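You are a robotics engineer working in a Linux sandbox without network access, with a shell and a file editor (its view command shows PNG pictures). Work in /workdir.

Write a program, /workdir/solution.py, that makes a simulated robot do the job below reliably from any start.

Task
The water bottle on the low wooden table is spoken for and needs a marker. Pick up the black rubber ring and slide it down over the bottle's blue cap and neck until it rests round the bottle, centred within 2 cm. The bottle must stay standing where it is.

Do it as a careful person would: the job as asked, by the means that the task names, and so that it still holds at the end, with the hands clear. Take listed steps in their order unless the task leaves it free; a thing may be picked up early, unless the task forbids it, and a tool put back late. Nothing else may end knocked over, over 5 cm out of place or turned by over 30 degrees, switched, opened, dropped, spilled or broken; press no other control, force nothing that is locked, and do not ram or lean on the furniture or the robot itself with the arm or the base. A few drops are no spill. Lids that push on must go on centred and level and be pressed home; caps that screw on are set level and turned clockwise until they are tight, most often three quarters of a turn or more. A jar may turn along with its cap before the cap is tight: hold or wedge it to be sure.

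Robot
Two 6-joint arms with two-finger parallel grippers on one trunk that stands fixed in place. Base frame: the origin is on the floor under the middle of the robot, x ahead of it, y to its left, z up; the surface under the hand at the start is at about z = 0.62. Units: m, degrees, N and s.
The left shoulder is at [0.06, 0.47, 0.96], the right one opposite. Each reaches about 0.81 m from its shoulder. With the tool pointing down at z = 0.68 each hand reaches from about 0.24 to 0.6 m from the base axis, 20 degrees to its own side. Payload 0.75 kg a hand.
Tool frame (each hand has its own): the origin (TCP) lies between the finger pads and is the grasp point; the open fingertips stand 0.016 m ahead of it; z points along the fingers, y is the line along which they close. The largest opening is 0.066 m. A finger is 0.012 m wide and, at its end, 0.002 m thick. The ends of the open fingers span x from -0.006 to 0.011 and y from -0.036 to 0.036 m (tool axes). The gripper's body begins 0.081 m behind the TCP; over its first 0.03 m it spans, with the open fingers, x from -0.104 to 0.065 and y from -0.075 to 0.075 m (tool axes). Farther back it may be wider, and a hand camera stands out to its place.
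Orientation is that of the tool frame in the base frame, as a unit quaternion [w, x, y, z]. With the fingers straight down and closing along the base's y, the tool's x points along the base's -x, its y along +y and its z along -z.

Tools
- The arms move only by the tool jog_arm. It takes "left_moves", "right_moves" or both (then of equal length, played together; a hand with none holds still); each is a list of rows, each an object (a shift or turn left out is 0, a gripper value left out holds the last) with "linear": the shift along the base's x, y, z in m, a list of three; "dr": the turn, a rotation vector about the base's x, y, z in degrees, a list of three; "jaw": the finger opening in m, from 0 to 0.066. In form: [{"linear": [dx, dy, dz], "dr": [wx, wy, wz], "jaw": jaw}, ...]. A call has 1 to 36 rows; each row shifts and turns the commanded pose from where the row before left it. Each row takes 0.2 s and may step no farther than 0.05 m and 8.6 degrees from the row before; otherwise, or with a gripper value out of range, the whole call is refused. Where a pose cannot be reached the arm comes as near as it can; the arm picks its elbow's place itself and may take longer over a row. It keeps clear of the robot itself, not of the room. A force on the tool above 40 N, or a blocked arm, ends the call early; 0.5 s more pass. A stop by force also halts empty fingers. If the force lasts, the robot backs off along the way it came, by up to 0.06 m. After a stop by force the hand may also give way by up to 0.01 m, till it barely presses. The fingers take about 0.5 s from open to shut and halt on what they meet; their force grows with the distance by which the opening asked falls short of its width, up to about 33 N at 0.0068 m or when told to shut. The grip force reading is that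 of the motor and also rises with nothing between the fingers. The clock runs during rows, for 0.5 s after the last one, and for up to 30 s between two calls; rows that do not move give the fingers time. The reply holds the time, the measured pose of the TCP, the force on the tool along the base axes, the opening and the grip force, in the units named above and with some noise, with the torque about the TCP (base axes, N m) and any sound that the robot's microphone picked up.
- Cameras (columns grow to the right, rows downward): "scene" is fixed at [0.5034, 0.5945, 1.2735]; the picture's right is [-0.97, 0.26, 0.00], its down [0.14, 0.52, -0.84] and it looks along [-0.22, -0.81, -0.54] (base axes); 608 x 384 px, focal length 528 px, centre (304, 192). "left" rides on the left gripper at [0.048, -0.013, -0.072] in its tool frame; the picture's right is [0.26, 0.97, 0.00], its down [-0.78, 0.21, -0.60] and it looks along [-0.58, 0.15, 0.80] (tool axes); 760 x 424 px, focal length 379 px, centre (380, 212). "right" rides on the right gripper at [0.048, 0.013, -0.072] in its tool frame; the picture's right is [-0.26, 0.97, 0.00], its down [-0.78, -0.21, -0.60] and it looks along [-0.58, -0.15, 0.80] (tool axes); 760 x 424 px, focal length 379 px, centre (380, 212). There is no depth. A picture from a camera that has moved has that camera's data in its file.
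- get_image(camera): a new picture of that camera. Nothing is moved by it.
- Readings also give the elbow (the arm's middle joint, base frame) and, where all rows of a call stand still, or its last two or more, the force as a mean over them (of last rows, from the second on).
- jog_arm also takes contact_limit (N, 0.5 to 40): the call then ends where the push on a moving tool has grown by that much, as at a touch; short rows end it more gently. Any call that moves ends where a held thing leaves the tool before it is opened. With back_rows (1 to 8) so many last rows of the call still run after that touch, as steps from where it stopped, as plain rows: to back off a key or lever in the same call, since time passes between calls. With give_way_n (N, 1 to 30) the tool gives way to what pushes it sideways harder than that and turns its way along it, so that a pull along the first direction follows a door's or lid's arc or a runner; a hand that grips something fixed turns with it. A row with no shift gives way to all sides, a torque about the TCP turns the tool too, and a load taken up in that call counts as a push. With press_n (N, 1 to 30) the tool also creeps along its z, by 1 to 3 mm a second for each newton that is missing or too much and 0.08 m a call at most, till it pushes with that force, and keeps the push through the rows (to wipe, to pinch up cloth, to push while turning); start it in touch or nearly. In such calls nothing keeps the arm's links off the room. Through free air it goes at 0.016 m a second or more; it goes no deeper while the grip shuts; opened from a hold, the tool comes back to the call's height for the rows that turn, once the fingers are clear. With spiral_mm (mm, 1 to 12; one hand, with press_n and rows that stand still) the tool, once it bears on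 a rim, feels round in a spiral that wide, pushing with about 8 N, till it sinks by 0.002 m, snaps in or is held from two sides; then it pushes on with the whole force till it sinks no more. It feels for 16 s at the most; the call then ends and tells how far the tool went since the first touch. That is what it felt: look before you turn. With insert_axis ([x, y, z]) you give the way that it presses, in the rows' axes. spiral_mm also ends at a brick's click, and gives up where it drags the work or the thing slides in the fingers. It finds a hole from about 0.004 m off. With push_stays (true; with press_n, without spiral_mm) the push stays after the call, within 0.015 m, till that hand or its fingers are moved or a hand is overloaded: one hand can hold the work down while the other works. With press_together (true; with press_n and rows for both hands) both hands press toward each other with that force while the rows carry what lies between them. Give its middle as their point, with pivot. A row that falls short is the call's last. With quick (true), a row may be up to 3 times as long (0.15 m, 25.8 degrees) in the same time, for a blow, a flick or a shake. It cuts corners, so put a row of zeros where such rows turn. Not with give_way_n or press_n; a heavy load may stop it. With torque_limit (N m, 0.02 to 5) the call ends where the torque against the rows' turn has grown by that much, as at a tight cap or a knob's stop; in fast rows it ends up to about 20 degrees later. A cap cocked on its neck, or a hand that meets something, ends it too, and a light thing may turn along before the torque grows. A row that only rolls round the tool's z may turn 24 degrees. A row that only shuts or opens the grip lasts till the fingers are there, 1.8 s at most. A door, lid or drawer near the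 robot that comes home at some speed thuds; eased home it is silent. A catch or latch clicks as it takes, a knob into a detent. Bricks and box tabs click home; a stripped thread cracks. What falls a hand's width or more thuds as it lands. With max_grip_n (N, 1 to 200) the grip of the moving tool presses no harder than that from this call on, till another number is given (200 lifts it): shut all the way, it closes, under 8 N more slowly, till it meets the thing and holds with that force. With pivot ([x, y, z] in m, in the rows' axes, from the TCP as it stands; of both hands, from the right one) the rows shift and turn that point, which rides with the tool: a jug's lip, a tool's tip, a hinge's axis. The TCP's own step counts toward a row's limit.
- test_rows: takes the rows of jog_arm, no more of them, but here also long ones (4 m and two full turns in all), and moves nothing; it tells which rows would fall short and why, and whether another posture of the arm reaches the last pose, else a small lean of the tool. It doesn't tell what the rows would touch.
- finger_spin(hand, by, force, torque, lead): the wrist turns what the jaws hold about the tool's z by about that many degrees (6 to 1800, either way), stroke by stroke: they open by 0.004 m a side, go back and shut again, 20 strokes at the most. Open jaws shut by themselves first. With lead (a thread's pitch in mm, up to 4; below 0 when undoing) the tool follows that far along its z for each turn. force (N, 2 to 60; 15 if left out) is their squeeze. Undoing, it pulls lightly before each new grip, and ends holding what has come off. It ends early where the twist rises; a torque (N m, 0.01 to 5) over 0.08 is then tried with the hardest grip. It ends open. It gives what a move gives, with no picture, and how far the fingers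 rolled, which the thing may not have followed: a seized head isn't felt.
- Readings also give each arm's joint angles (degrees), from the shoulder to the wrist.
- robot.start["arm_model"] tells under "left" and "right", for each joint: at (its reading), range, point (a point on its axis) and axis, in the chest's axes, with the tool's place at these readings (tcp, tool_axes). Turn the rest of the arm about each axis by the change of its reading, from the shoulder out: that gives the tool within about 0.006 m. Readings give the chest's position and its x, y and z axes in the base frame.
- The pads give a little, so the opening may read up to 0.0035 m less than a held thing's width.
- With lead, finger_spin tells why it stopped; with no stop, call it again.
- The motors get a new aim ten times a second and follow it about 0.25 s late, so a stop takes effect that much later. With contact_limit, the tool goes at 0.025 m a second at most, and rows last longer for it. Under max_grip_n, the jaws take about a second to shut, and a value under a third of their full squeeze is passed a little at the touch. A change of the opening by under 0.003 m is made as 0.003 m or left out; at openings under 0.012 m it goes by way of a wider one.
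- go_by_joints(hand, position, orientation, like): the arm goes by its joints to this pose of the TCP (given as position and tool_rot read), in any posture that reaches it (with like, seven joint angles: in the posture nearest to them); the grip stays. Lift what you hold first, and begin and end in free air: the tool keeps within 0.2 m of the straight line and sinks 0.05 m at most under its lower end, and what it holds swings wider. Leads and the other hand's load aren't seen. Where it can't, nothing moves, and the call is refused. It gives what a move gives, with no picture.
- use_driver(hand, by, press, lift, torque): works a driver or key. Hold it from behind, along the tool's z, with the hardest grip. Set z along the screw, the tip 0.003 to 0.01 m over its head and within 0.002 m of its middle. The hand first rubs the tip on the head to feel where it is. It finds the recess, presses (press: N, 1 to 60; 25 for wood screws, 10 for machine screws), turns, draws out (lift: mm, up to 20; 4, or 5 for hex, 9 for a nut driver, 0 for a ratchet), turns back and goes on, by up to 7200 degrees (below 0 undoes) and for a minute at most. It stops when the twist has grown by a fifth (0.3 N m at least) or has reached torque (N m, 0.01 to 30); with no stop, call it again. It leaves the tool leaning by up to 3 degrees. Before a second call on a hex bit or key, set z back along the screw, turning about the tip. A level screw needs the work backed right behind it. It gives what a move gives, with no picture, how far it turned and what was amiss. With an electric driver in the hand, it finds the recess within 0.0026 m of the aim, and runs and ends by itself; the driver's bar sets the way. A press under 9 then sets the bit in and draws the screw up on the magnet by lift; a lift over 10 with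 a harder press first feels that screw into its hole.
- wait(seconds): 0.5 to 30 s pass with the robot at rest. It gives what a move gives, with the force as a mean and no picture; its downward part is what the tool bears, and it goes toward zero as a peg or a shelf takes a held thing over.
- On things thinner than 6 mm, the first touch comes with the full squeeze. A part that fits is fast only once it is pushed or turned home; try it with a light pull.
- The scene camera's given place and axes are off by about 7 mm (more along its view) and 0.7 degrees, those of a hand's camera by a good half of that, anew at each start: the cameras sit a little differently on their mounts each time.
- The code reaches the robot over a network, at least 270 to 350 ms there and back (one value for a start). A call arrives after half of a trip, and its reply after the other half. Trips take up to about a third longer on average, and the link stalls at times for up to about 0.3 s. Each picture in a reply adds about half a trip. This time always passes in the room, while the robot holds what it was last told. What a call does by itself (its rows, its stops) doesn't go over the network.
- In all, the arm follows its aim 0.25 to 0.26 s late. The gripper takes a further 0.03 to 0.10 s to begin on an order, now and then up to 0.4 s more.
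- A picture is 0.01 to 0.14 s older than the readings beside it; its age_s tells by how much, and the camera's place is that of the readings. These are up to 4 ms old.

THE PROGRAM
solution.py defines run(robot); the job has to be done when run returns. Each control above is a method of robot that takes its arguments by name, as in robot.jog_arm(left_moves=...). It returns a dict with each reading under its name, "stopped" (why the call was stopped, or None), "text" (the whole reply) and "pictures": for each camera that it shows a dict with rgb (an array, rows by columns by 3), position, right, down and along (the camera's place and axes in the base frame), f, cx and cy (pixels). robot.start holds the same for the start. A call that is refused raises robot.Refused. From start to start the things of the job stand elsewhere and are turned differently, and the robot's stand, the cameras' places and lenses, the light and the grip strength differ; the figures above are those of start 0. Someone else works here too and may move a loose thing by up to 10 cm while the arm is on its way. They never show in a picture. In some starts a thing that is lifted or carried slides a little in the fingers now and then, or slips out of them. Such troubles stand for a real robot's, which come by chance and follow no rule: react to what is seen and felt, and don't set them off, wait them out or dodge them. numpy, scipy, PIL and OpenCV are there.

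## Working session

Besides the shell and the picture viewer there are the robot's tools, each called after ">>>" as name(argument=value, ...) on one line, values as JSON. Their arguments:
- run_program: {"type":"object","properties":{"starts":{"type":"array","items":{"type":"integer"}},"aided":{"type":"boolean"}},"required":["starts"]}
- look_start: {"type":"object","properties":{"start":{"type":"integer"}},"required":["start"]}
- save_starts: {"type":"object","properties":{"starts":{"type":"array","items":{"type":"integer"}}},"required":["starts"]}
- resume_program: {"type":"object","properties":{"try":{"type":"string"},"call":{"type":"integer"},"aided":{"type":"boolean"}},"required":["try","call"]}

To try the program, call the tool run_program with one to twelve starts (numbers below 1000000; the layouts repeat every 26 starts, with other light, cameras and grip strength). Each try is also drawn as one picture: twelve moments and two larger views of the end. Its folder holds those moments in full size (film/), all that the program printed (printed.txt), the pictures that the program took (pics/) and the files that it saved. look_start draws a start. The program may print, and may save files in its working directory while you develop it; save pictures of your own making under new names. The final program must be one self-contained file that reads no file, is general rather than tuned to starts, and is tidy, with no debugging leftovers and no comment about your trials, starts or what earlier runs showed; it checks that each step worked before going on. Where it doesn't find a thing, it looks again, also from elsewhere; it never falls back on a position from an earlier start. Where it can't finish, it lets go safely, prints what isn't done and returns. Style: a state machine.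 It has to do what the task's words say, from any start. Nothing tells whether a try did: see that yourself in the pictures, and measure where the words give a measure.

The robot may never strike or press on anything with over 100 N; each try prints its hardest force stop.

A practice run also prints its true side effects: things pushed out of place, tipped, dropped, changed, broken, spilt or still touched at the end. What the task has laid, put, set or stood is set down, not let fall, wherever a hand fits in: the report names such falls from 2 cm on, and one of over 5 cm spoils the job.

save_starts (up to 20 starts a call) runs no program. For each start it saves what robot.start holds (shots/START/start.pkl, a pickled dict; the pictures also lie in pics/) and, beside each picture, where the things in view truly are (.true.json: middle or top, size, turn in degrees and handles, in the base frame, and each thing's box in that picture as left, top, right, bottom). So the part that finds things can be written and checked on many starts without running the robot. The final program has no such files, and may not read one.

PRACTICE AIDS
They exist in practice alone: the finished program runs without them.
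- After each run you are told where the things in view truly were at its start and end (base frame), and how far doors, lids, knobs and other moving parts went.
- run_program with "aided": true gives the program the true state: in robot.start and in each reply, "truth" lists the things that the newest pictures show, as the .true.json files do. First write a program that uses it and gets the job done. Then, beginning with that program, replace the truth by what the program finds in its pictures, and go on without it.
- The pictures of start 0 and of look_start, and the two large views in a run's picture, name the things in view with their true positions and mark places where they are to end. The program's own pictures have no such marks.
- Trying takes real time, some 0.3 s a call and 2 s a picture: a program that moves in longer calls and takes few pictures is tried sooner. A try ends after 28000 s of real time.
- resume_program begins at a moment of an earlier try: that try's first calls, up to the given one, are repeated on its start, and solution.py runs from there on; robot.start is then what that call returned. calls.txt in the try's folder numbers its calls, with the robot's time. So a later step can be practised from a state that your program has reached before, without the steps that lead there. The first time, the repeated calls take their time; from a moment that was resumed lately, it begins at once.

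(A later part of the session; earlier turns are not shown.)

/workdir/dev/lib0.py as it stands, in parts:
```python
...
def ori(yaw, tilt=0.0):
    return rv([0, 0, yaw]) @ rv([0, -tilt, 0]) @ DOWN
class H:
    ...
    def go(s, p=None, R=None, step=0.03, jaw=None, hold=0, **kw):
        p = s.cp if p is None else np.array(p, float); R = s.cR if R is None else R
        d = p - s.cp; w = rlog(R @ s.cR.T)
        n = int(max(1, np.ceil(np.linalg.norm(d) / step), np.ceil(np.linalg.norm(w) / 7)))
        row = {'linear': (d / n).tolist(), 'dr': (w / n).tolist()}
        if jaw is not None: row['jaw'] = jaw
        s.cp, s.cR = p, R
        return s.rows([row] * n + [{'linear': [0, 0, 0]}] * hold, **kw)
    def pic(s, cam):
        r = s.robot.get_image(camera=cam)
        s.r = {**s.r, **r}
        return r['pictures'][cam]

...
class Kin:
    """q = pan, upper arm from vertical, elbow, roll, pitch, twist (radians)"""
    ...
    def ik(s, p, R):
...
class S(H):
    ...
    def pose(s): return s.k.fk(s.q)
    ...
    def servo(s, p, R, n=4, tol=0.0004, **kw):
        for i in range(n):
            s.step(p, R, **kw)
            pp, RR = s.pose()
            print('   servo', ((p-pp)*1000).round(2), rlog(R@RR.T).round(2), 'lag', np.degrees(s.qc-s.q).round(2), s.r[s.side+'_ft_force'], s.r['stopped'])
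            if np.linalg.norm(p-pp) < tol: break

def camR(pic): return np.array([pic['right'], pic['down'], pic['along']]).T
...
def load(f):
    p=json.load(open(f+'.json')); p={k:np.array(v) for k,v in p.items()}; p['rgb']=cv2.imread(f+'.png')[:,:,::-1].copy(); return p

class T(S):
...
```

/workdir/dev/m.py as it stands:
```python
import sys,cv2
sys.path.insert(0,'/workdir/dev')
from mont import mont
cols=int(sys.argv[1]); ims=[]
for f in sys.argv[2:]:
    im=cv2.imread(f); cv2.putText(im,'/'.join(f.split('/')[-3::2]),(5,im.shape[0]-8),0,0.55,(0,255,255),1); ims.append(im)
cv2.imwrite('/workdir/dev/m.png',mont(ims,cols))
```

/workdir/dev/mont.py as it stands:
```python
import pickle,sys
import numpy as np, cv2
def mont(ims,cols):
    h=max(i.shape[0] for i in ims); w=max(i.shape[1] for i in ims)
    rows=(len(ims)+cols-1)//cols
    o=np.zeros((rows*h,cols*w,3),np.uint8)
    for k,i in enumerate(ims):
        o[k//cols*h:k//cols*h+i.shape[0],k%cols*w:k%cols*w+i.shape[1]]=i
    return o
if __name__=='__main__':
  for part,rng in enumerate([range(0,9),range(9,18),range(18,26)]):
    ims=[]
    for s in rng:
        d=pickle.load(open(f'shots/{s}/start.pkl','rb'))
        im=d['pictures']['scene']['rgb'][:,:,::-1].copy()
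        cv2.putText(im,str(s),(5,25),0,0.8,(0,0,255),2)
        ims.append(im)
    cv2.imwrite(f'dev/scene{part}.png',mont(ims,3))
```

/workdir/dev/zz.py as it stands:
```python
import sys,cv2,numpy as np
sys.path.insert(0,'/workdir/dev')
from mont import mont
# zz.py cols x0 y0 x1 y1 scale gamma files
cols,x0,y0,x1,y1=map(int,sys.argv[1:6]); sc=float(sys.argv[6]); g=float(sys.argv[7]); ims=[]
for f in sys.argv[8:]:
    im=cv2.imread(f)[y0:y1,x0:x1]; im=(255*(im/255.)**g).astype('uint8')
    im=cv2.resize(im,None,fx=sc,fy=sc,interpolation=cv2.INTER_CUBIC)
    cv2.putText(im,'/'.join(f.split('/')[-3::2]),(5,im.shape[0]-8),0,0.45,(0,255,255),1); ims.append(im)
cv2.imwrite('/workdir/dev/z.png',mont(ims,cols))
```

```bash
cd /workdir; d=$(ls -d runs/* | tail -1); cat $d/printed.txt | cut -c1-230; python3 dev/zz.py 3 280 0 520 220 2.2 0.7 $(ls $d/pics/*left.png | tail -6)
```

```text
   servo [-0.67 -0.47 -0.24] [-0.15  0.4  -0.1 ] lag [-0.16 -1.43 -1.13  0.32  0.58 -0.17] [0.2, 0.2, -10.2] None
   servo [ 0.13  1.61 -0.84] [ 0.4   0.11 -0.46] lag [ 0.27  0.76 -0.19  0.14  0.05 -0.17] [3.2, -2.2, 6.5] None
dn t 66.7 p [0.4195 0.4089 0.8763] cmd-p [ 0.2575  2.0577 -3.9817] dR [0.3 0.7 0.3] F [3.2, -2.2, 6.5] op 0.0319 g 0.1 stop None ([0.419, 0.409, 0.849], 4) ([0.42, 0.41, 0.733], 0)
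   servo [-0.05  0.   -0.32] [ 0.11  0.21 -0.41] lag [ 0.18  0.86 -0.32  0.4   0.25 -0.07] [1.8, -0.7, 7.2] None
dn t 68.0 p [0.4197 0.4105 0.8728] cmd-p [ 0.2368  2.2055 -4.0527] dR [0.5 0.8 0.1] F [1.8, -0.7, 7.2] op 0.0319 g 0.0 stop None ([0.419, 0.409, 0.849], 4) ([0.42, 0.41, 0.733], 0)
   servo [-0.29  0.11  0.3 ] [0.07 0.12 0.1 ] lag [ 0.18  0.8  -0.38  0.4   0.39  0.15] [2.6, -1.5, 7.4] None
dn t 69.3 p [0.4199 0.4104 0.8702] cmd-p [ 0.2563  2.2515 -3.4977] dR [ 0.5  0.7 -0.2] F [2.6, -1.5, 7.4] op 0.0319 g 0.1 stop None ([0.419, 0.409, 0.849], 4) ([0.42, 0.41, 0.733], 0)
   servo [ 0.06 -0.19 -0.13] [ 0.03 -0.02  0.18] lag [ 0.15  0.83 -0.43  0.39  0.44  0.05] [1.3, -1.3, 5.9] None
dn t 70.7 p [0.4196 0.4107 0.8691] cmd-p [ 0.2928  1.9972 -3.4371] dR [ 0.4  0.8 -0.2] F [1.3, -1.3, 5.9] op 0.0319 g 0.2 stop None ([0.419, 0.409, 0.849], 4) ([0.42, 0.41, 0.733], 0)
push t 72.7 p [0.4192 0.4112 0.8672] cmd-p [-0.5502  1.5747 -3.8171] dR [0.3 0.9 0.1] F [-0.4, -0.5, 5.6] op 0.0319 g 0.1 stop None ([0.419, 0.41, 0.849], 8) ([0.42, 0.41, 0.734], 0)
   lag [ 0.12  0.81 -0.31  0.24  0.43 -0.16]
push t 73.9 p [0.4194 0.4113 0.8671] cmd-p [-1.6899  1.1465 -5.9989] dR [0.3 1.2 0.4] F [2.2, -0.8, 11.9] op 0.0319 g 0.0 stop None ([0.419, 0.41, 0.849], 8) ([0.42, 0.41, 0.734], 0)
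   lag [ 0.08  1.04 -0.14  0.12  0.31 -0.38]
push t 75.2 p [0.4193 0.4114 0.8669] cmd-p [-2.7315  0.656  -8.0678] dR [0.2 1.4 0.5] F [1.7, 0.2, 13.5] op 0.0319 g 0.2 stop None ([0.419, 0.41, 0.849], 7) ([0.42, 0.41, 0.734], 0)
   lag [ 0.02  1.25  0.03  0.01  0.14 -0.51]
push t 76.5 p [0.4199 0.4111 0.8668] cmd-p [ -4.4061   0.4954 -10.23  ] dR [0.2 1.8 0.5] F [8.2, 0.3, 19.6] op 0.0319 g 0.4 stop None ([0.42, 0.41, 0.849], 7) ([0.42, 0.41, 0.734], 0)
   lag [-0.01  1.51  0.15 -0.1   0.24 -0.45]
push t 78.3 p [0.4197 0.4107 0.8668] cmd-p [ -5.7711   0.6687 -12.4639] dR [0.3 2.3 0.3] F [3.9, -0.4, 20.9] op 0.0319 g 0.0 stop None ([0.419, 0.409, 0.849], 8) ([0.42, 0.41, 0.734], 0)
   lag [-0.02  1.78  0.27 -0.09  0.26 -0.33]
push t 79.6 p [0.4196 0.4108 0.8668] cmd-p [ -7.1003   0.6586 -14.6876] dR [0.3 2.7 0.2] F [4.6, 0.1, 23.1] op 0.0319 g 0.1 stop None ([0.419, 0.41, 0.849], 9) ([0.42, 0.41, 0.734], 0)
   lag [-0.08  2.06  0.38 -0.03  0.27 -0.23]
push t 80.9 p [0.4195 0.4109 0.8667] cmd-p [ -8.3671   0.5954 -16.8021] dR [0.5 3.1 0. ] F [4.2, 1.6, 26.6] op 0.0319 g 0.5 stop None ([0.419, 0.41, 0.849], 9) ([0.42, 0.41, 0.734], 0)
   lag [-0.11  2.31  0.52 -0.07  0.21 -0.13]
push t 82.2 p [0.419  0.4115 0.8666] cmd-p [ -9.1514  -0.0589 -18.912 ] dR [ 0.5  3.3 -0.2] F [-2.9, 2.2, 29.0] op 0.0319 g 0.2 stop None ([0.419, 0.41, 0.848], 10) ([0.42, 0.41, 0.734], 0)
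   lag [-0.23  2.62  0.57 -0.09  0.13 -0.04]
push t 84.3 p [0.419  0.4114 0.8666] cmd-p [-10.0605  -0.4834 -21.1375] dR [ 0.5  3.6 -0.4] F [2.8, 1.6, 33.1] op 0.0319 g 0.1 stop None ([0.419, 0.41, 0.848], 10) ([0.42, 0.41, 0.734], 0)
   lag [-0.32  2.94  0.65 -0.11  0.05  0.06]
push t 85.6 p [0.4195 0.4115 0.8665] cmd-p [-11.4837  -1.029  -23.2565] dR [ 0.6  4.1 -0.4] F [-2.5, 3.3, 34.8] op 0.0319 g 0.3 stop None ([0.419, 0.41, 0.848], 10) ([0.42, 0.41, 0.734], 0)
   lag [-0.43  3.24  0.7  -0.13  0.15  0.06]
push t 86.8 p [0.4195 0.4115 0.8665] cmd-p [-12.8271  -1.5317 -25.4392] dR [ 0.7  4.5 -0.5] F [2.5, 3.7, 38.7] op 0.0319 g 0.1 stop None ([0.419, 0.41, 0.848], 11) ([0.42, 0.41, 0.734], 0)
   lag [-0.51  3.56  0.76 -0.24  0.19  0.07]
STOP stopped in row 2 (left hand): the force on the tool passed its limit at 40 N (the readings are from after the stop); the commanded pose is now the measured one
push t 88.3 p [0.4196 0.4114 0.8665] cmd-p [-14.2875  -1.9467 -27.6104] dR [ 0.6  5.  -0.4] F [1.5, 0.3, 4.1] op 0.0321 g 0.8 stop stopped in row 2 (left hand): the force on the tool passed its limit at 40 N (the readings are from
   lag [-0.56  3.89  0.79 -0.36  0.32  0.09]
twist t 91.3 p [0.4181 0.4113 0.8674] cmd-p [-12.7875  -1.8467 -28.5104] dR [ -0.3   5.1 -20.1] F [-11.5, 3.4, -1.8] op 0.0319 g 0.2 stop None ([0.419, 0.409, 0.848], 10) ([0.421, 0.409, 0.734], 0)
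twist t 93.3 p [0.4205 0.4105 0.8676] cmd-p [-15.1875  -1.0467 -28.7104] dR [ 1.5  4.7 19.4] F [4.8, -2.8, 2.6] op 0.0319 g 0.0 stop None ([0.419, 0.409, 0.848], 10) ([0.421, 0.409, 0.733], 0)
twist t 95.2 p [0.4208 0.4116 0.8672] cmd-p [-15.4875  -2.1467 -28.3104] dR [ 0.8  5.2 -0.2] F [-2.4, 1.1, 0.0] op 0.0319 g 0.1 stop None ([0.419, 0.409, 0.848], 10) ([0.421, 0.409, 0.733], 0)
up t 98.2 p [0.4249 0.411  0.9029] cmd-p [-19.5875  -1.5467 -64.0104] dR [ 0.3  3.3 -0.3] F [0.0, -2.2, -9.7] op 0.0319 g 0.0 stop None ([0.419, 0.409, 0.848], 10) ([0.421, 0.409, 0.733], 0)
```

View /workdir/dev/z.png

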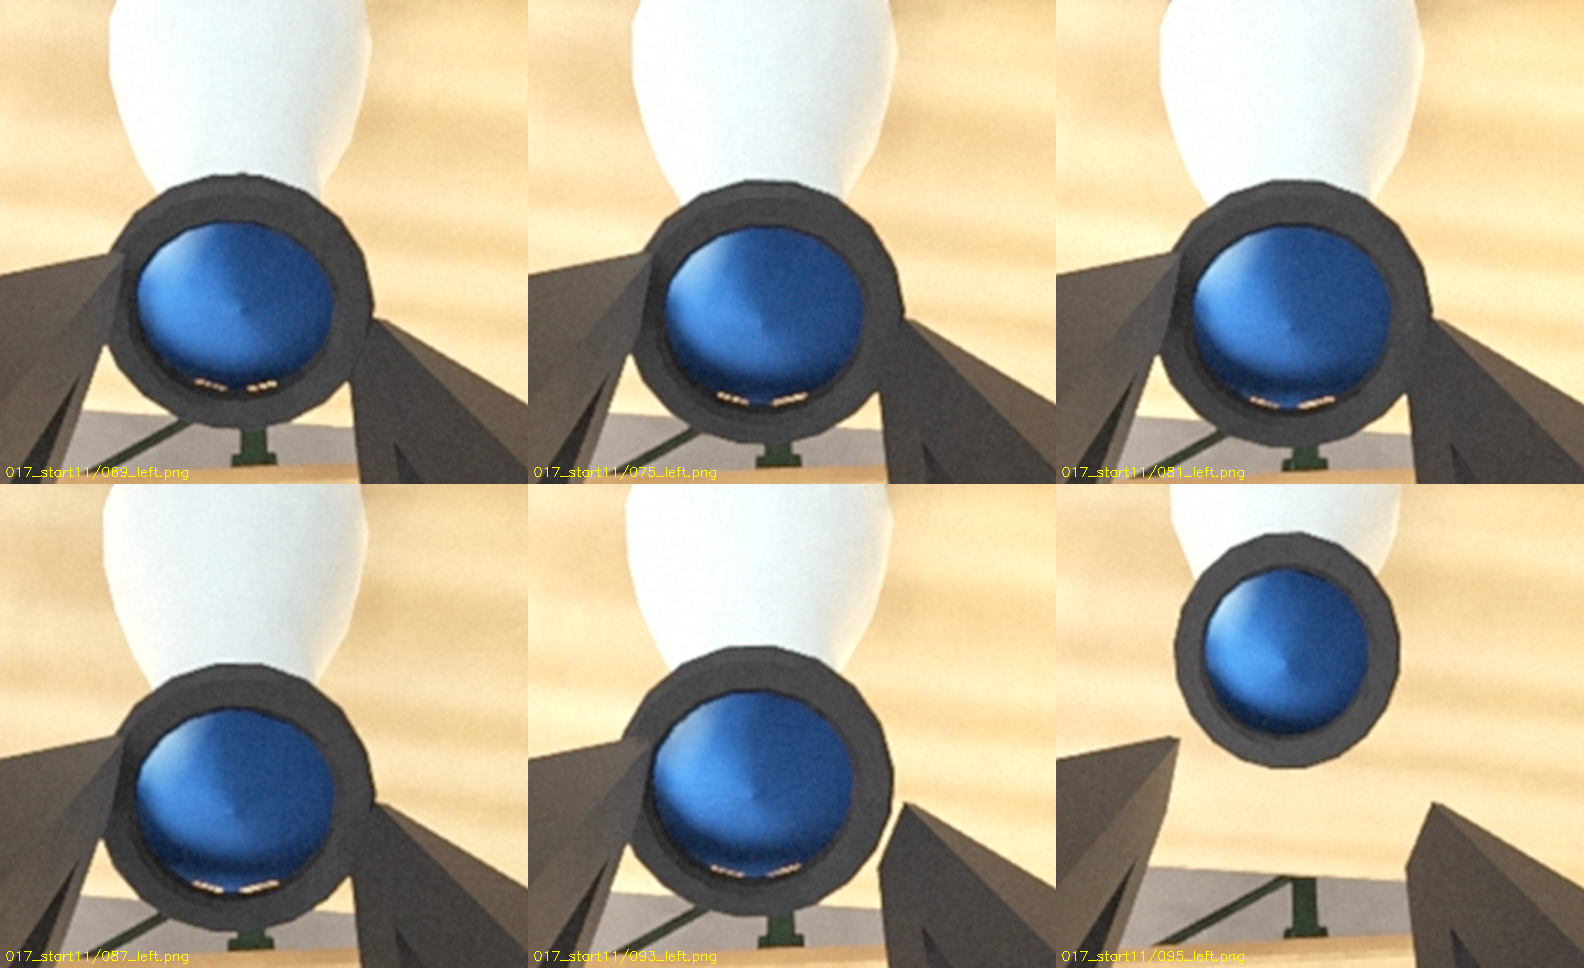

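```bash
cd /workdir; cat > dev/reach.py <<'EOF'
import sys; sys.path.insert(0,'/workdir/dev')
from lib0 import *
def ok(k,p,R,m=2.5):
    q=k.ik(p,R)
    if q is None: return False
    d=np.degrees(q)
    return d[1]<81.2-m and d[2]+11.23>2+m+8 and d[4]<126-m and abs(d[4])>8
for s in range(26):
    st=pickle.load(open(f'shots/{s}/start.pkl','rb'))
    th={t['name']:np.array(t['centre']) for t in json.load(open(f'shots/{s}/pics/000_scene.true.json'))['things']}
    r,b=th['rubber sealing ring'],th['water bottle']
    out=[]
    for side in ('left','right'):
        k=Kin(st,side)
        def mint(P,z):
            v=P-k.sh; yaw=np.degrees(np.arctan2(v[1],v[0]))
            for t in range(0,61,2):
                R=ori(yaw,t)
                if ok(k,np.r_[P[:2],z]-R[:,2]*0.016,R): return t
            return 99
        out.append(f"{side[0]}: r {np.linalg.norm((r-k.sh)[:2]):.3f} t{mint(r,0.615):2d}  b {np.linalg.norm((b-k.sh)[:2]):.3f} t{mint(b,0.875):2d}")
    print(f'{s:2d}',r[:2],b[:2],f'd {np.linalg.norm((r-b)[:2]):.3f}',k.sh,' | '.join(out), th.get('copper washer',[0,0])[:2])
EOF
python3 dev/reach.py
```

```text
 0 [0.362 0.   ] [0.513 0.015] d 0.152 [ 0.0601 -0.47    0.9601] l: r 0.559 t 8  b 0.642 t14 | r: r 0.559 t 8  b 0.664 t20 [ 0.399 -0.187]
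 1 [ 0.355 -0.058] [0.524 0.057] d 0.204 [ 0.0601 -0.47    0.96  ] l: r 0.605 t26  b 0.621 t 8 | r: r 0.507 t 0  b 0.702 t30 [0, 0]
 2 [0.339 0.007] [ 0.361 -0.1  ] d 0.109 [ 0.0599 -0.4699  0.9599] l: r 0.541 t 4  b 0.645 t14 | r: r 0.553 t 6  b 0.477 t 0 [0.52 0.11]
 3 [ 0.256 -0.238] [0.446 0.127] d 0.411 [ 0.0599 -0.4701  0.96  ] l: r 0.735 t99  b 0.516 t 0 | r: r 0.304 t 0  b 0.711 t32 [ 0.349 -0.3  ]
 4 [0.312 0.096] [0.281 0.175] d 0.085 [ 0.0598 -0.47    0.9601] l: r 0.451 t 0  b 0.369 t 0 | r: r 0.620 t99  b 0.682 t24 [ 0.41  -0.077]
 5 [ 0.381 -0.137] [0.462 0.117] d 0.267 [ 0.0601 -0.4698  0.96  ] l: r 0.687 t99  b 0.535 t 0 | r: r 0.462 t 0  b 0.711 t32 [ 0.516 -0.25 ]
 6 [0.474 0.153] [0.397 0.176] d 0.080 [ 0.0601 -0.47    0.96  ] l: r 0.521 t 0  b 0.447 t 0 | r: r 0.748 t99  b 0.729 t38 [ 0.46  -0.129]
 7 [0.418 0.02 ] [0.319 0.191] d 0.198 [ 0.0601 -0.47    0.96  ] l: r 0.575 t14  b 0.381 t 0 | r: r 0.607 t26  b 0.710 t32 [0, 0]
 8 [ 0.347 -0.076] [0.273 0.249] d 0.333 [ 0.0599 -0.4702  0.9598] l: r 0.617 t99  b 0.307 t 0 | r: r 0.488 t 0  b 0.750 t46 [ 0.41  -0.186]
 9 [0.35  0.002] [0.4   0.184] d 0.189 [ 0.0599 -0.47    0.96  ] l: r 0.551 t 6  b 0.444 t 0 | r: r 0.554 t 6  b 0.737 t40 [ 0.332 -0.2  ]
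10 [ 0.446 -0.115] [0.498 0.064] d 0.186 [ 0.0601 -0.47    0.96  ] l: r 0.701 t99  b 0.597 t 2 | r: r 0.524 t 0  b 0.691 t28 [0, 0]
11 [0.346 0.005] [0.42 0.41] d 0.412 [ 0.06   -0.47    0.9601] l: r 0.546 t 4  b 0.365 t 0 | r: r 0.554 t 8  b 0.951 t99 [ 0.46  -0.076]
12 [0.4   0.089] [0.324 0.18 ] d 0.119 [ 0.06 -0.47  0.96] l: r 0.511 t 0  b 0.392 t 0 | r: r 0.654 t99  b 0.702 t30 [ 0.462 -0.2  ]
13 [ 0.466 -0.159] [ 0.332 -0.001] d 0.207 [ 0.06   -0.4698  0.9599] l: r 0.749 t99  b 0.544 t 0 | r: r 0.511 t 0  b 0.542 t 0 [0, 0]
14 [ 0.307 -0.035] [0.496 0.101] d 0.233 [ 0.06   -0.47    0.9599] l: r 0.562 t10  b 0.571 t 0 | r: r 0.500 t 0  b 0.718 t34 [0, 0]
15 [ 0.495 -0.051] [0.393 0.293] d 0.359 [ 0.0599 -0.4701  0.96  ] l: r 0.679 t99  b 0.377 t 0 | r: r 0.604 t26  b 0.833 t99 [ 0.41  -0.134]
16 [ 0.408 -0.172] [0.457 0.088] d 0.265 [ 0.0599 -0.47    0.9601] l: r 0.730 t99  b 0.551 t 0 | r: r 0.458 t 0  b 0.685 t26 [0, 0]
17 [ 0.402 -0.145] [0.505 0.045] d 0.216 [ 0.0601 -0.47    0.96  ] l: r 0.704 t99  b 0.615 t 8 | r: r 0.472 t 0  b 0.681 t24 [0, 0]
18 [0.384 0.006] [0.557 0.182] d 0.247 [ 0.0601 -0.4699  0.96  ] l: r 0.566 t10  b 0.574 t 0 | r: r 0.576 t14  b 0.820 t99 [ 0.46  -0.211]
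19 [ 0.439 -0.006] [0.343 0.124] d 0.162 [ 0.06   -0.4702  0.96  ] l: r 0.608 t28  b 0.447 t 0 | r: r 0.599 t22  b 0.658 t18 [ 0.41  -0.255]
20 [0.288 0.015] [0.499 0.095] d 0.226 [ 0.0601 -0.4698  0.96  ] l: r 0.509 t 0  b 0.577 t 0 | r: r 0.536 t 2  b 0.715 t34 [ 0.374 -0.25 ]
21 [ 0.387 -0.031] [ 0.448 -0.099] d 0.091 [ 0.06   -0.4701  0.9599] l: r 0.598 t22  b 0.689 t26 | r: r 0.547 t 6  b 0.537 t 0 [0, 0]
22 [0.38  0.047] [0.474 0.005] d 0.103 [ 0.0601 -0.47    0.9599] l: r 0.530 t 0  b 0.623 t10 | r: r 0.608 t28  b 0.630 t12 [0.446 0.3  ]
23 [0.365 0.075] [0.303 0.319] d 0.252 [ 0.06   -0.4699  0.96  ] l: r 0.499 t 0  b 0.286 t 0 | r: r 0.624 t99  b 0.825 t99 [ 0.41  -0.051]
24 [ 0.36  -0.075] [0.411 0.364] d 0.442 [ 0.0599 -0.4701  0.96  ] l: r 0.622 t99  b 0.367 t 0 | r: r 0.496 t 0  b 0.905 t99 [ 0.46  -0.104]
25 [ 0.569 -0.138] [0.301 0.151] d 0.394 [ 0.06 -0.47  0.96] l: r 0.793 t99  b 0.400 t 0 | r: r 0.608 t28  b 0.666 t20 [0, 0]
```

```bash
cd /workdir; python3 -c "
import json
for s in (0,6,11,15,24): print(s,json.load(open(f'shots/{s}/pics/000_scene.json')))"
cat > dev/e10.py <<'EOF'
def run(robot):
    o = H(robot, 'right')
    o.go([0.35,-0.42,1.02], ori(0))
    h = T(robot, 'left'); h.r = o.r
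    sc=robot.start['pictures']['scene']; c=np.array(sc['position']); a=np.array(sc['along'])
    print(c,a)
    yaw=np.degrees(np.arctan2(a[1],a[0]))
    P=c+a*0.62; P[2]=0.92; print(P,yaw)
    out=[]
    for dy in (90,45,0,180):
        y=(yaw+dy+180)%360-180
        print(y)
        h.servo(P,ori(y,0),n=1,jaw=0.044); pic=h.pic('scene'); out.append((pic,h.q,h.pose()))
    pickle.dump(out,open('sil.pkl','wb'))
EOF
cat dev/lib0.py dev/vis0.py dev/e10.py > solution.py
```

```text
0 {'position': [0.5034, 0.5945, 1.2735], 'right': [-0.9658, 0.2593, 0.0], 'down': [0.1401, 0.5218, -0.8415], 'along': [-0.2182, -0.8127, -0.5403], 'f': 527.5, 'cx': 304.0, 'cy': 192.0, 'age_s': 0.114}
6 {'position': [0.783, -0.0871, 1.3749], 'right': [0.5564, 0.8309, 0.0], 'down': [0.6003, -0.4019, -0.6914], 'along': [-0.5745, 0.3847, -0.7225], 'f': 467.2, 'cx': 304.0, 'cy': 192.0, 'age_s': 0.021}
11 {'position': [0.7377, -0.1092, 1.4736], 'right': [0.5362, 0.8441, 0.0], 'down': [0.6431, -0.4085, -0.6477], 'along': [-0.5468, 0.3473, -0.7619], 'f': 493.2, 'cx': 304.0, 'cy': 192.0, 'age_s': 0.106}
15 {'position': [0.8022, -0.2652, 1.3857], 'right': [0.6517, 0.7585, 0.0], 'down': [0.5293, -0.4547, -0.7163], 'along': [-0.5433, 0.4668, -0.6978], 'f': 386.4, 'cx': 304.0, 'cy': 192.0, 'age_s': 0.108}
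24 {'position': [0.7983, 0.1627, 1.4832], 'right': [-0.0066, 1.0, 0.0], 'down': [0.7609, 0.005, -0.6489], 'along': [-0.6488, -0.0043, -0.7609], 'f': 527.5, 'cx': 304.0, 'cy': 192.0, 'age_s': 0.042}
```

>>> run_program(starts=[0], aided=true)

```text
start 0: the program ran to its end; ended at 15 s after 9 calls; force stops 0; side effects: none; picture: runs/018_start0/film.png
truly, at the start (base frame, m): rubber sealing ring middle [0.362, 0.0, 0.623], turned 124.0 degrees; water bottle middle [0.513, 0.015, 0.733], turned -29.0 degrees; copper washer middle [0.399, -0.187, 0.622], turned 45.0 degrees
truly, at the end (base frame, m): rubber sealing ring middle [0.362, 0.0, 0.623], turned 124.0 degrees; water bottle middle [0.513, 0.015, 0.733], turned -29.0 degrees; copper washer middle [0.399, -0.187, 0.622], turned 45.0 degrees
[0.5034 0.5945 1.2735] [-0.2182 -0.8127 -0.5403]
[0.3681 0.0906 0.92  ] -105.02878653203011
-15.028786532030097
   servo [ 0.13 -1.58 -4.49] [0.21 0.06 0.13] lag [-0.31  1.13 -1.37  0.19  0.04  0.01] [-11.0, 15.5, -0.9] None
-60.02878653203011
   servo [ 0.43  3.32 -0.01] [ 0.41 -0.66 -0.23] lag [-0.3   0.41 -0.42  0.89 -0.34  0.11] [-13.5, 18.5, -4.0] None
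-105.02878653203011
   servo [ 1.63  1.29 -1.11] [-0.15 -1.15  0.42] lag [-0.35 -2.09  0.61  1.11 -1.32 -0.58] [1.2, -1.6, -6.8] None
74.9712134679699
   servo [-0.28  2.53 -9.09] [ -0.86   0.9  -58.34] lag [   0.29   -2.04    2.08   -0.71   -2.67 -301.58] [5.0, -7.2, -0.2] None
```

```bash
cd /workdir; cat > dev/sil.py <<'EOF'
import sys; sys.path.insert(0,'/workdir/dev')
from lib0 import *
from mont import mont
out=pickle.load(open('runs/018_start0/sil.pkl','rb')); ims=[]
for k,(pic,q,(p,R)) in enumerate(out):
    im=(255*(pic['rgb'][:,:,::-1]/255.)**0.5).astype('uint8'); sc=2
    im=cv2.resize(im,None,fx=sc,fy=sc,interpolation=cv2.INTER_CUBIC)
    def P(v):
        X=camR(pic).T@(p+R@v-pic['position']); return tuple(((X[:2]/X[2]*pic['f']+[pic['cx'],pic['cy']])*sc).astype(int))
    ax=0 if k in (0,1) else 1
    for a in np.arange(-0.1,0.101,0.02):
        for z in np.arange(-0.24,0.021,0.02):
            v=np.zeros(3); v[ax]=a; v[2]=z
            cv2.circle(im,P(v),2,(0,0,255) if abs(a)<1e-6 or abs(z)<1e-6 or abs(z+.1)<1e-6 or abs(z+.2)<1e-6 else (0,255,0),-1)
    ims.append(im[:560,200:1100])
cv2.imwrite('dev/m.png',mont(ims,2))
EOF
python3 dev/sil.py
```

```text
(no output)
```

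View /workdir/dev/m.png

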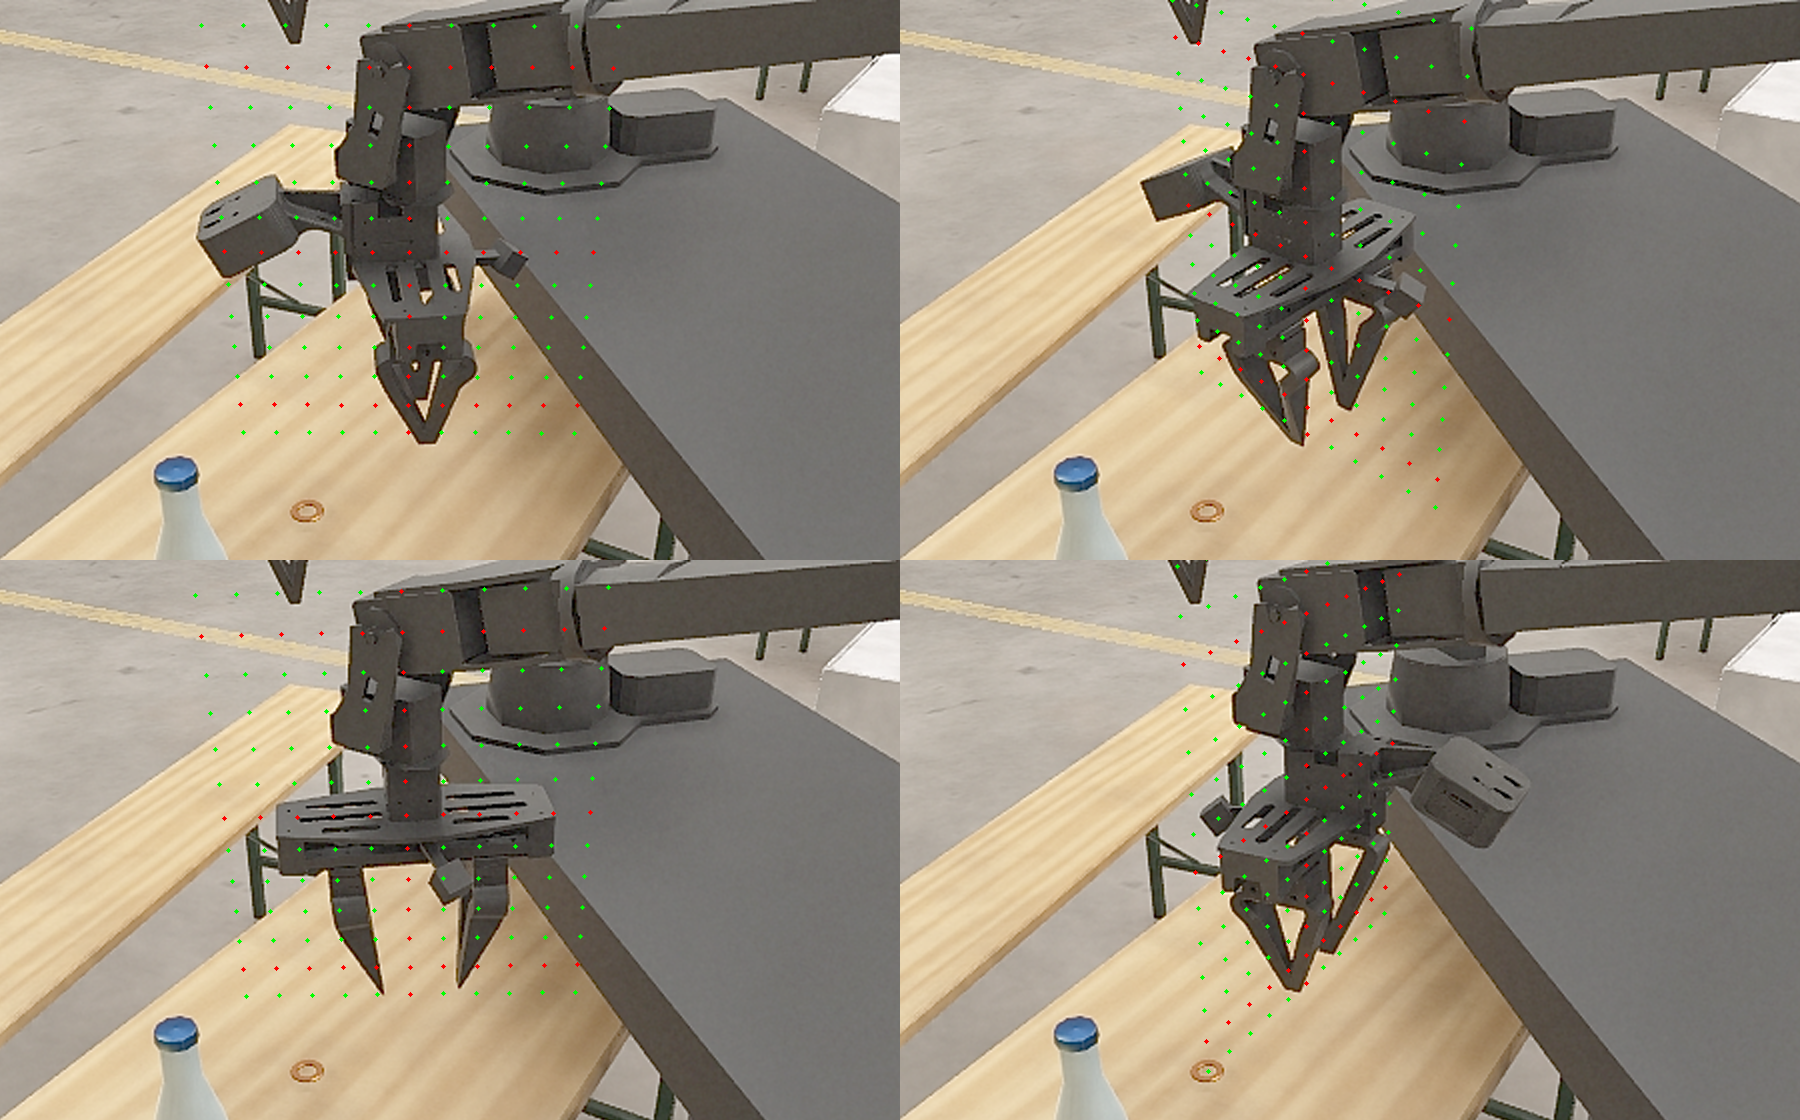

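```bash
cd /workdir; python3 - <<'EOF'
import pickle,numpy as np
np.set_printoptions(precision=3,suppress=True,linewidth=200)
for s in range(26):
    st=pickle.load(open(f'shots/{s}/start.pkl','rb'))
    print(s,st['left_position'],st['right_position'],st['left_tool_rot'],st['left_opening'],np.array(st['pictures']['scene']['position']))
print(st.keys()); print(st['pictures']['left'].keys())
EOF
python3 dev/m.py 4 $(for s in 3 4 6 8 15 21 24 25; do echo shots/$s/pics/000_scene.png; done)
```

```text
0 [0.3689, 0.1981, 1.0064] [0.3225, -0.1463, 1.058] [-0.004, 0.001, 1.0, 0.004] 0.0661 [0.503 0.595 1.274]
1 [0.3685, 0.1984, 1.0023] [0.3304, -0.1275, 1.05] [-0.004, 0.0, 1.0, 0.004] 0.0661 [0.731 0.436 1.352]
2 [0.3302, 0.1269, 0.999] [0.3975, -0.2921, 1.002] [-0.005, 0.0, 1.0, 0.005] 0.066 [ 1.006 -0.627  1.46 ]
3 [0.2788, 0.0826, 1.0706] [0.3727, -0.1899, 1.0085] [-0.003, -0.001, 1.0, 0.006] 0.0659 [0.672 0.229 1.478]
4 [0.3698, 0.4591, 0.9937] [0.2891, 0.016, 0.9527] [-0.003, 0.001, 1.0, -0.001] 0.0659 [0.841 0.072 1.24 ]
5 [0.3172, 0.1584, 1.0674] [0.3625, -0.2074, 0.9796] [-0.004, 0.0, 1.0, 0.004] 0.0659 [ 0.671 -0.758  1.612]
6 [0.4105, 0.3853, 1.0584] [0.353, -0.003, 0.9521] [-0.005, 0.001, 1.0, 0.003] 0.0661 [ 0.783 -0.087  1.375]
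7 [0.369, 0.357, 1.0848] [0.2888, -0.0276, 1.0474] [-0.005, 0.001, 1.0, 0.002] 0.066 [0.729 0.598 1.293]
8 [0.3324, 0.3153, 1.0693] [0.351, -0.0435, 1.0098] [-0.004, 0.0, 1.0, 0.003] 0.066 [ 1.274 -0.515  1.787]
9 [0.3842, 0.2624, 0.9951] [0.3506, -0.0476, 0.9815] [-0.005, 0.0, 1.0, 0.004] 0.0661 [-0.113 -0.584  1.602]
10 [0.3321, 0.1227, 0.9962] [0.358, -0.2168, 1.0636] [-0.003, -0.002, 1.0, 0.005] 0.0659 [0.374 0.565 1.277]
11 [0.2974, 0.4078, 1.0657] [0.3535, 0.0034, 0.9529] [-0.003, 0.0, 1.0, 0.001] 0.0659 [ 0.738 -0.109  1.474]
12 [0.3508, 0.3819, 1.0171] [0.3538, -0.011, 0.9527] [-0.004, 0.001, 1.0, 0.002] 0.066 [0.719 0.479 1.379]
13 [0.344, 0.0828, 0.9885] [0.3974, -0.2632, 0.9901] [-0.003, 0.001, 1.0, 0.005] 0.0659 [-0.092 -0.414  1.395]
14 [0.4367, 0.2401, 0.9837] [0.2814, -0.0709, 1.0728] [-0.005, 0.001, 1.0, 0.004] 0.066 [ 0.885 -0.147  1.274]
15 [0.4465, 0.3633, 1.0441] [0.2876, -0.0378, 1.0374] [-0.008, 0.0, 1.0, 0.002] 0.066 [ 0.802 -0.265  1.386]
16 [0.391, 0.1485, 0.9802] [0.3107, -0.1708, 1.0611] [-0.004, 0.001, 1.0, 0.004] 0.066 [ 0.659 -0.312  1.47 ]
17 [0.3448, 0.0796, 0.9886] [0.3756, -0.2489, 1.0725] [-0.004, 0.001, 1.0, 0.006] 0.0659 [ 0.615 -0.691  1.218]
18 [0.3646, 0.2053, 0.9928] [0.3521, -0.0396, 1.015] [-0.005, 0.0, 1.0, 0.004] 0.066 [ 1.175 -0.326  1.501]
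19 [0.3748, 0.1858, 0.9786] [0.3324, -0.1224, 1.009] [-0.005, 0.0, 1.0, 0.004] 0.066 [ 0.602 -0.286  1.457]
20 [0.3677, 0.1996, 1.0185] [0.347, -0.0711, 1.0199] [-0.005, 0.001, 1.0, 0.005] 0.0661 [ 0.695 -0.332  1.369]
21 [0.2733, 0.097, 1.0678] [0.3993, -0.2429, 1.0281] [-0.004, 0.0, 1.0, 0.005] 0.066 [-0.075 -0.357  1.366]
22 [0.3285, 0.1324, 0.9955] [0.3404, -0.0952, 0.9967] [-0.004, 0.0, 1.0, 0.006] 0.066 [ 0.718 -0.468  1.226]
23 [0.2997, 0.4173, 1.0301] [0.2888, 0.0178, 0.9955] [-0.004, 0.0, 1.0, 0.001] 0.0659 [0.626 0.596 1.351]
24 [0.4214, 0.3701, 1.0315] [0.3532, 0.0167, 0.9526] [-0.006, 0.001, 1.0, 0.003] 0.066 [0.798 0.163 1.483]
25 [0.3766, 0.1824, 1.0153] [0.3129, -0.1671, 1.0696] [-0.004, 0.0, 1.0, 0.005] 0.0659 [0.701 0.543 1.392]
dict_keys(['stopped', 'text', 'clock', 'left_position', 'left_tool_rot', 'left_ft_force', 'left_ft_torque', 'left_opening', 'left_grasp_force', 'left_joint angles', 'left_elbow', 'right_position', 'right_tool_rot', 'right_ft_force', 'right_ft_torque', 'right_opening', 'right_grasp_force', 'right_joint angles', 'right_elbow', 'chest position', 'chest axes', 'pictures', 'arm_model'])
dict_keys(['position', 'right', 'down', 'along', 'f', 'cx', 'cy', 'age_s', 'rgb'])
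```

View /workdir/dev/m.png

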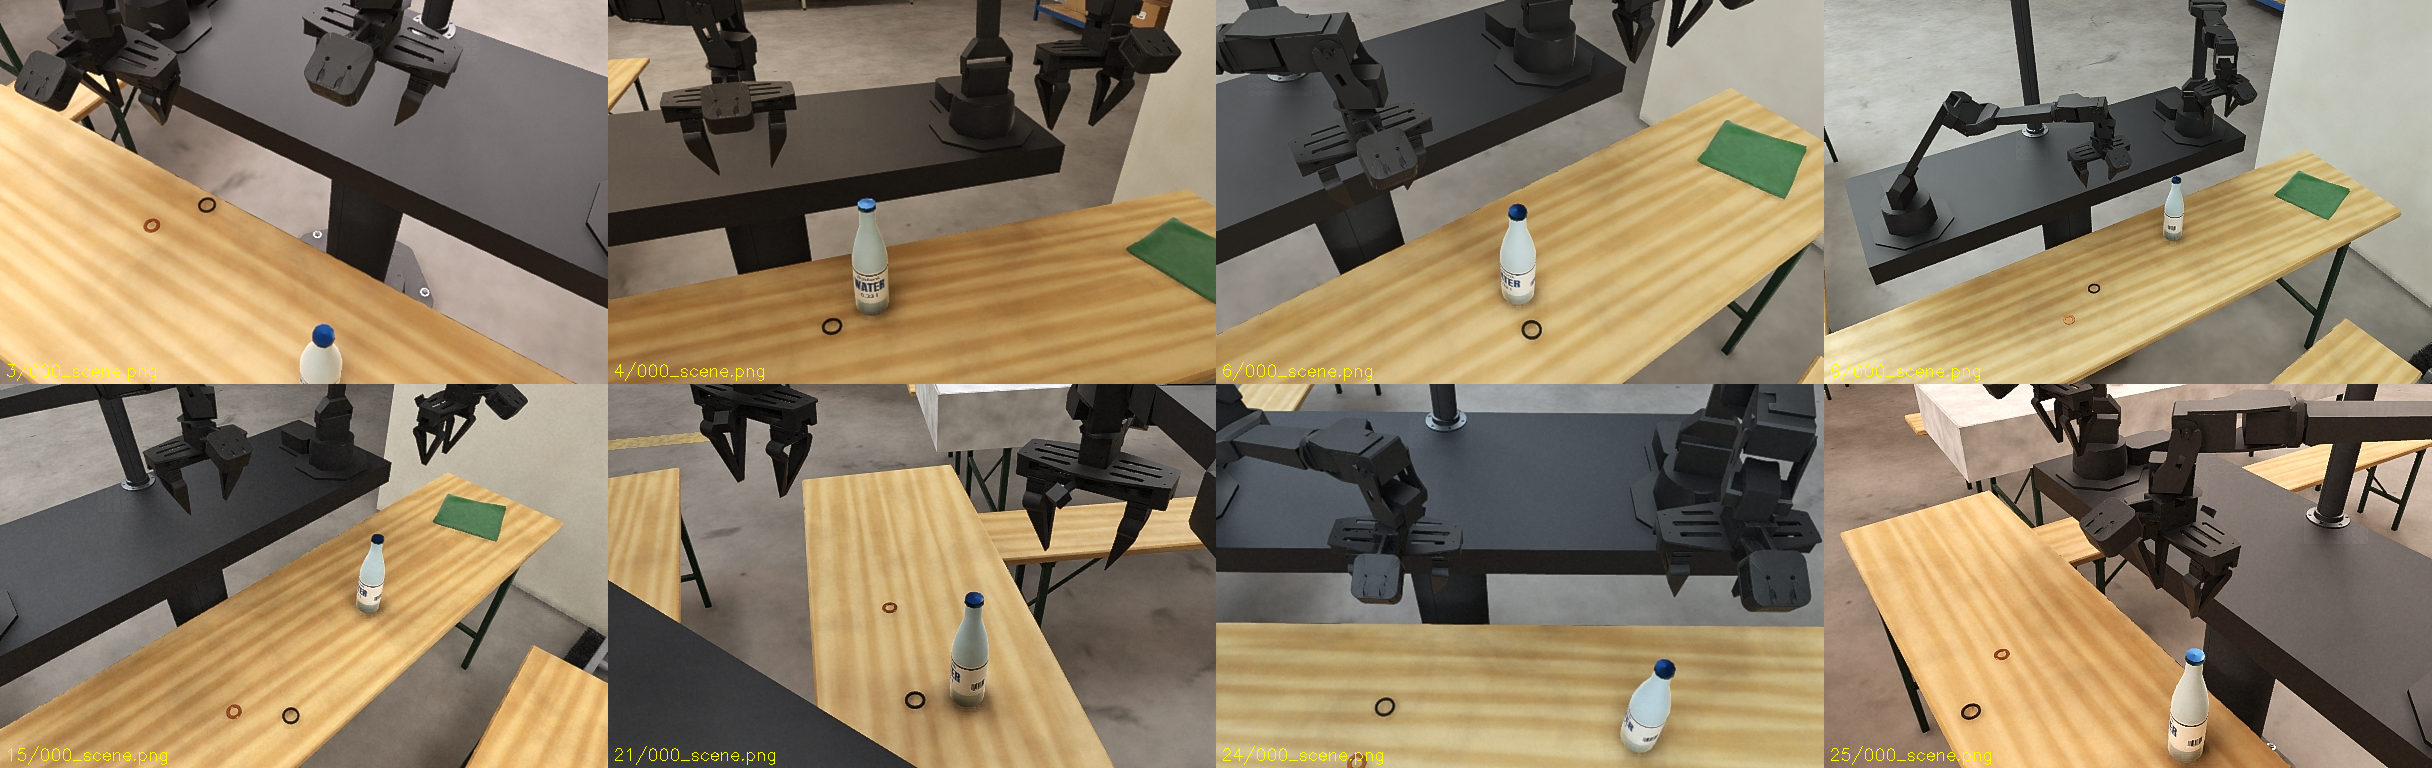

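```bash
cd /workdir; cat > dev/t.py <<'EOF'
import sys; sys.path.insert(0,'/workdir/dev')
from lib0 import *
from mont import mont
def warp(pic,z,x0,x1,y0,y1,st):
    X,Yy=np.meshgrid(np.arange(x0,x1,st),np.arange(y0,y1,st),indexing='ij')
    P=(np.dstack([X,Yy,np.full_like(X,z)])-pic['position'])@camR(pic)
    uv=(P[...,:2]/P[...,2:]*pic['f']+[pic['cx']-.5,pic['cy']-.5]).astype(np.float32)
    return cv2.remap(pic['rgb'],uv[...,0],uv[...,1],cv2.INTER_LINEAR)
ims=[]
for s in range(26):
    pic=pickle.load(open(f'shots/{s}/start.pkl','rb'))['pictures']['scene']
    im=warp(pic,0.62 if s not in (24,8,6) else 0.833,0.0,0.8,-0.5,0.6,0.003)[:,:,::-1].copy()
    for x in np.arange(0.1,0.8,0.1): cv2.line(im,(0,int(x/0.003)),(400,int(x/0.003)),(0,255,0) if abs(x-0.3)>.01 else (0,0,255),1)
    cv2.putText(im,str(s),(5,20),0,0.6,(0,255,255),2); ims.append(im)
cv2.imwrite('dev/m.png',mont(ims,5))
EOF
python3 dev/t.py
```

```text
(no output)
```

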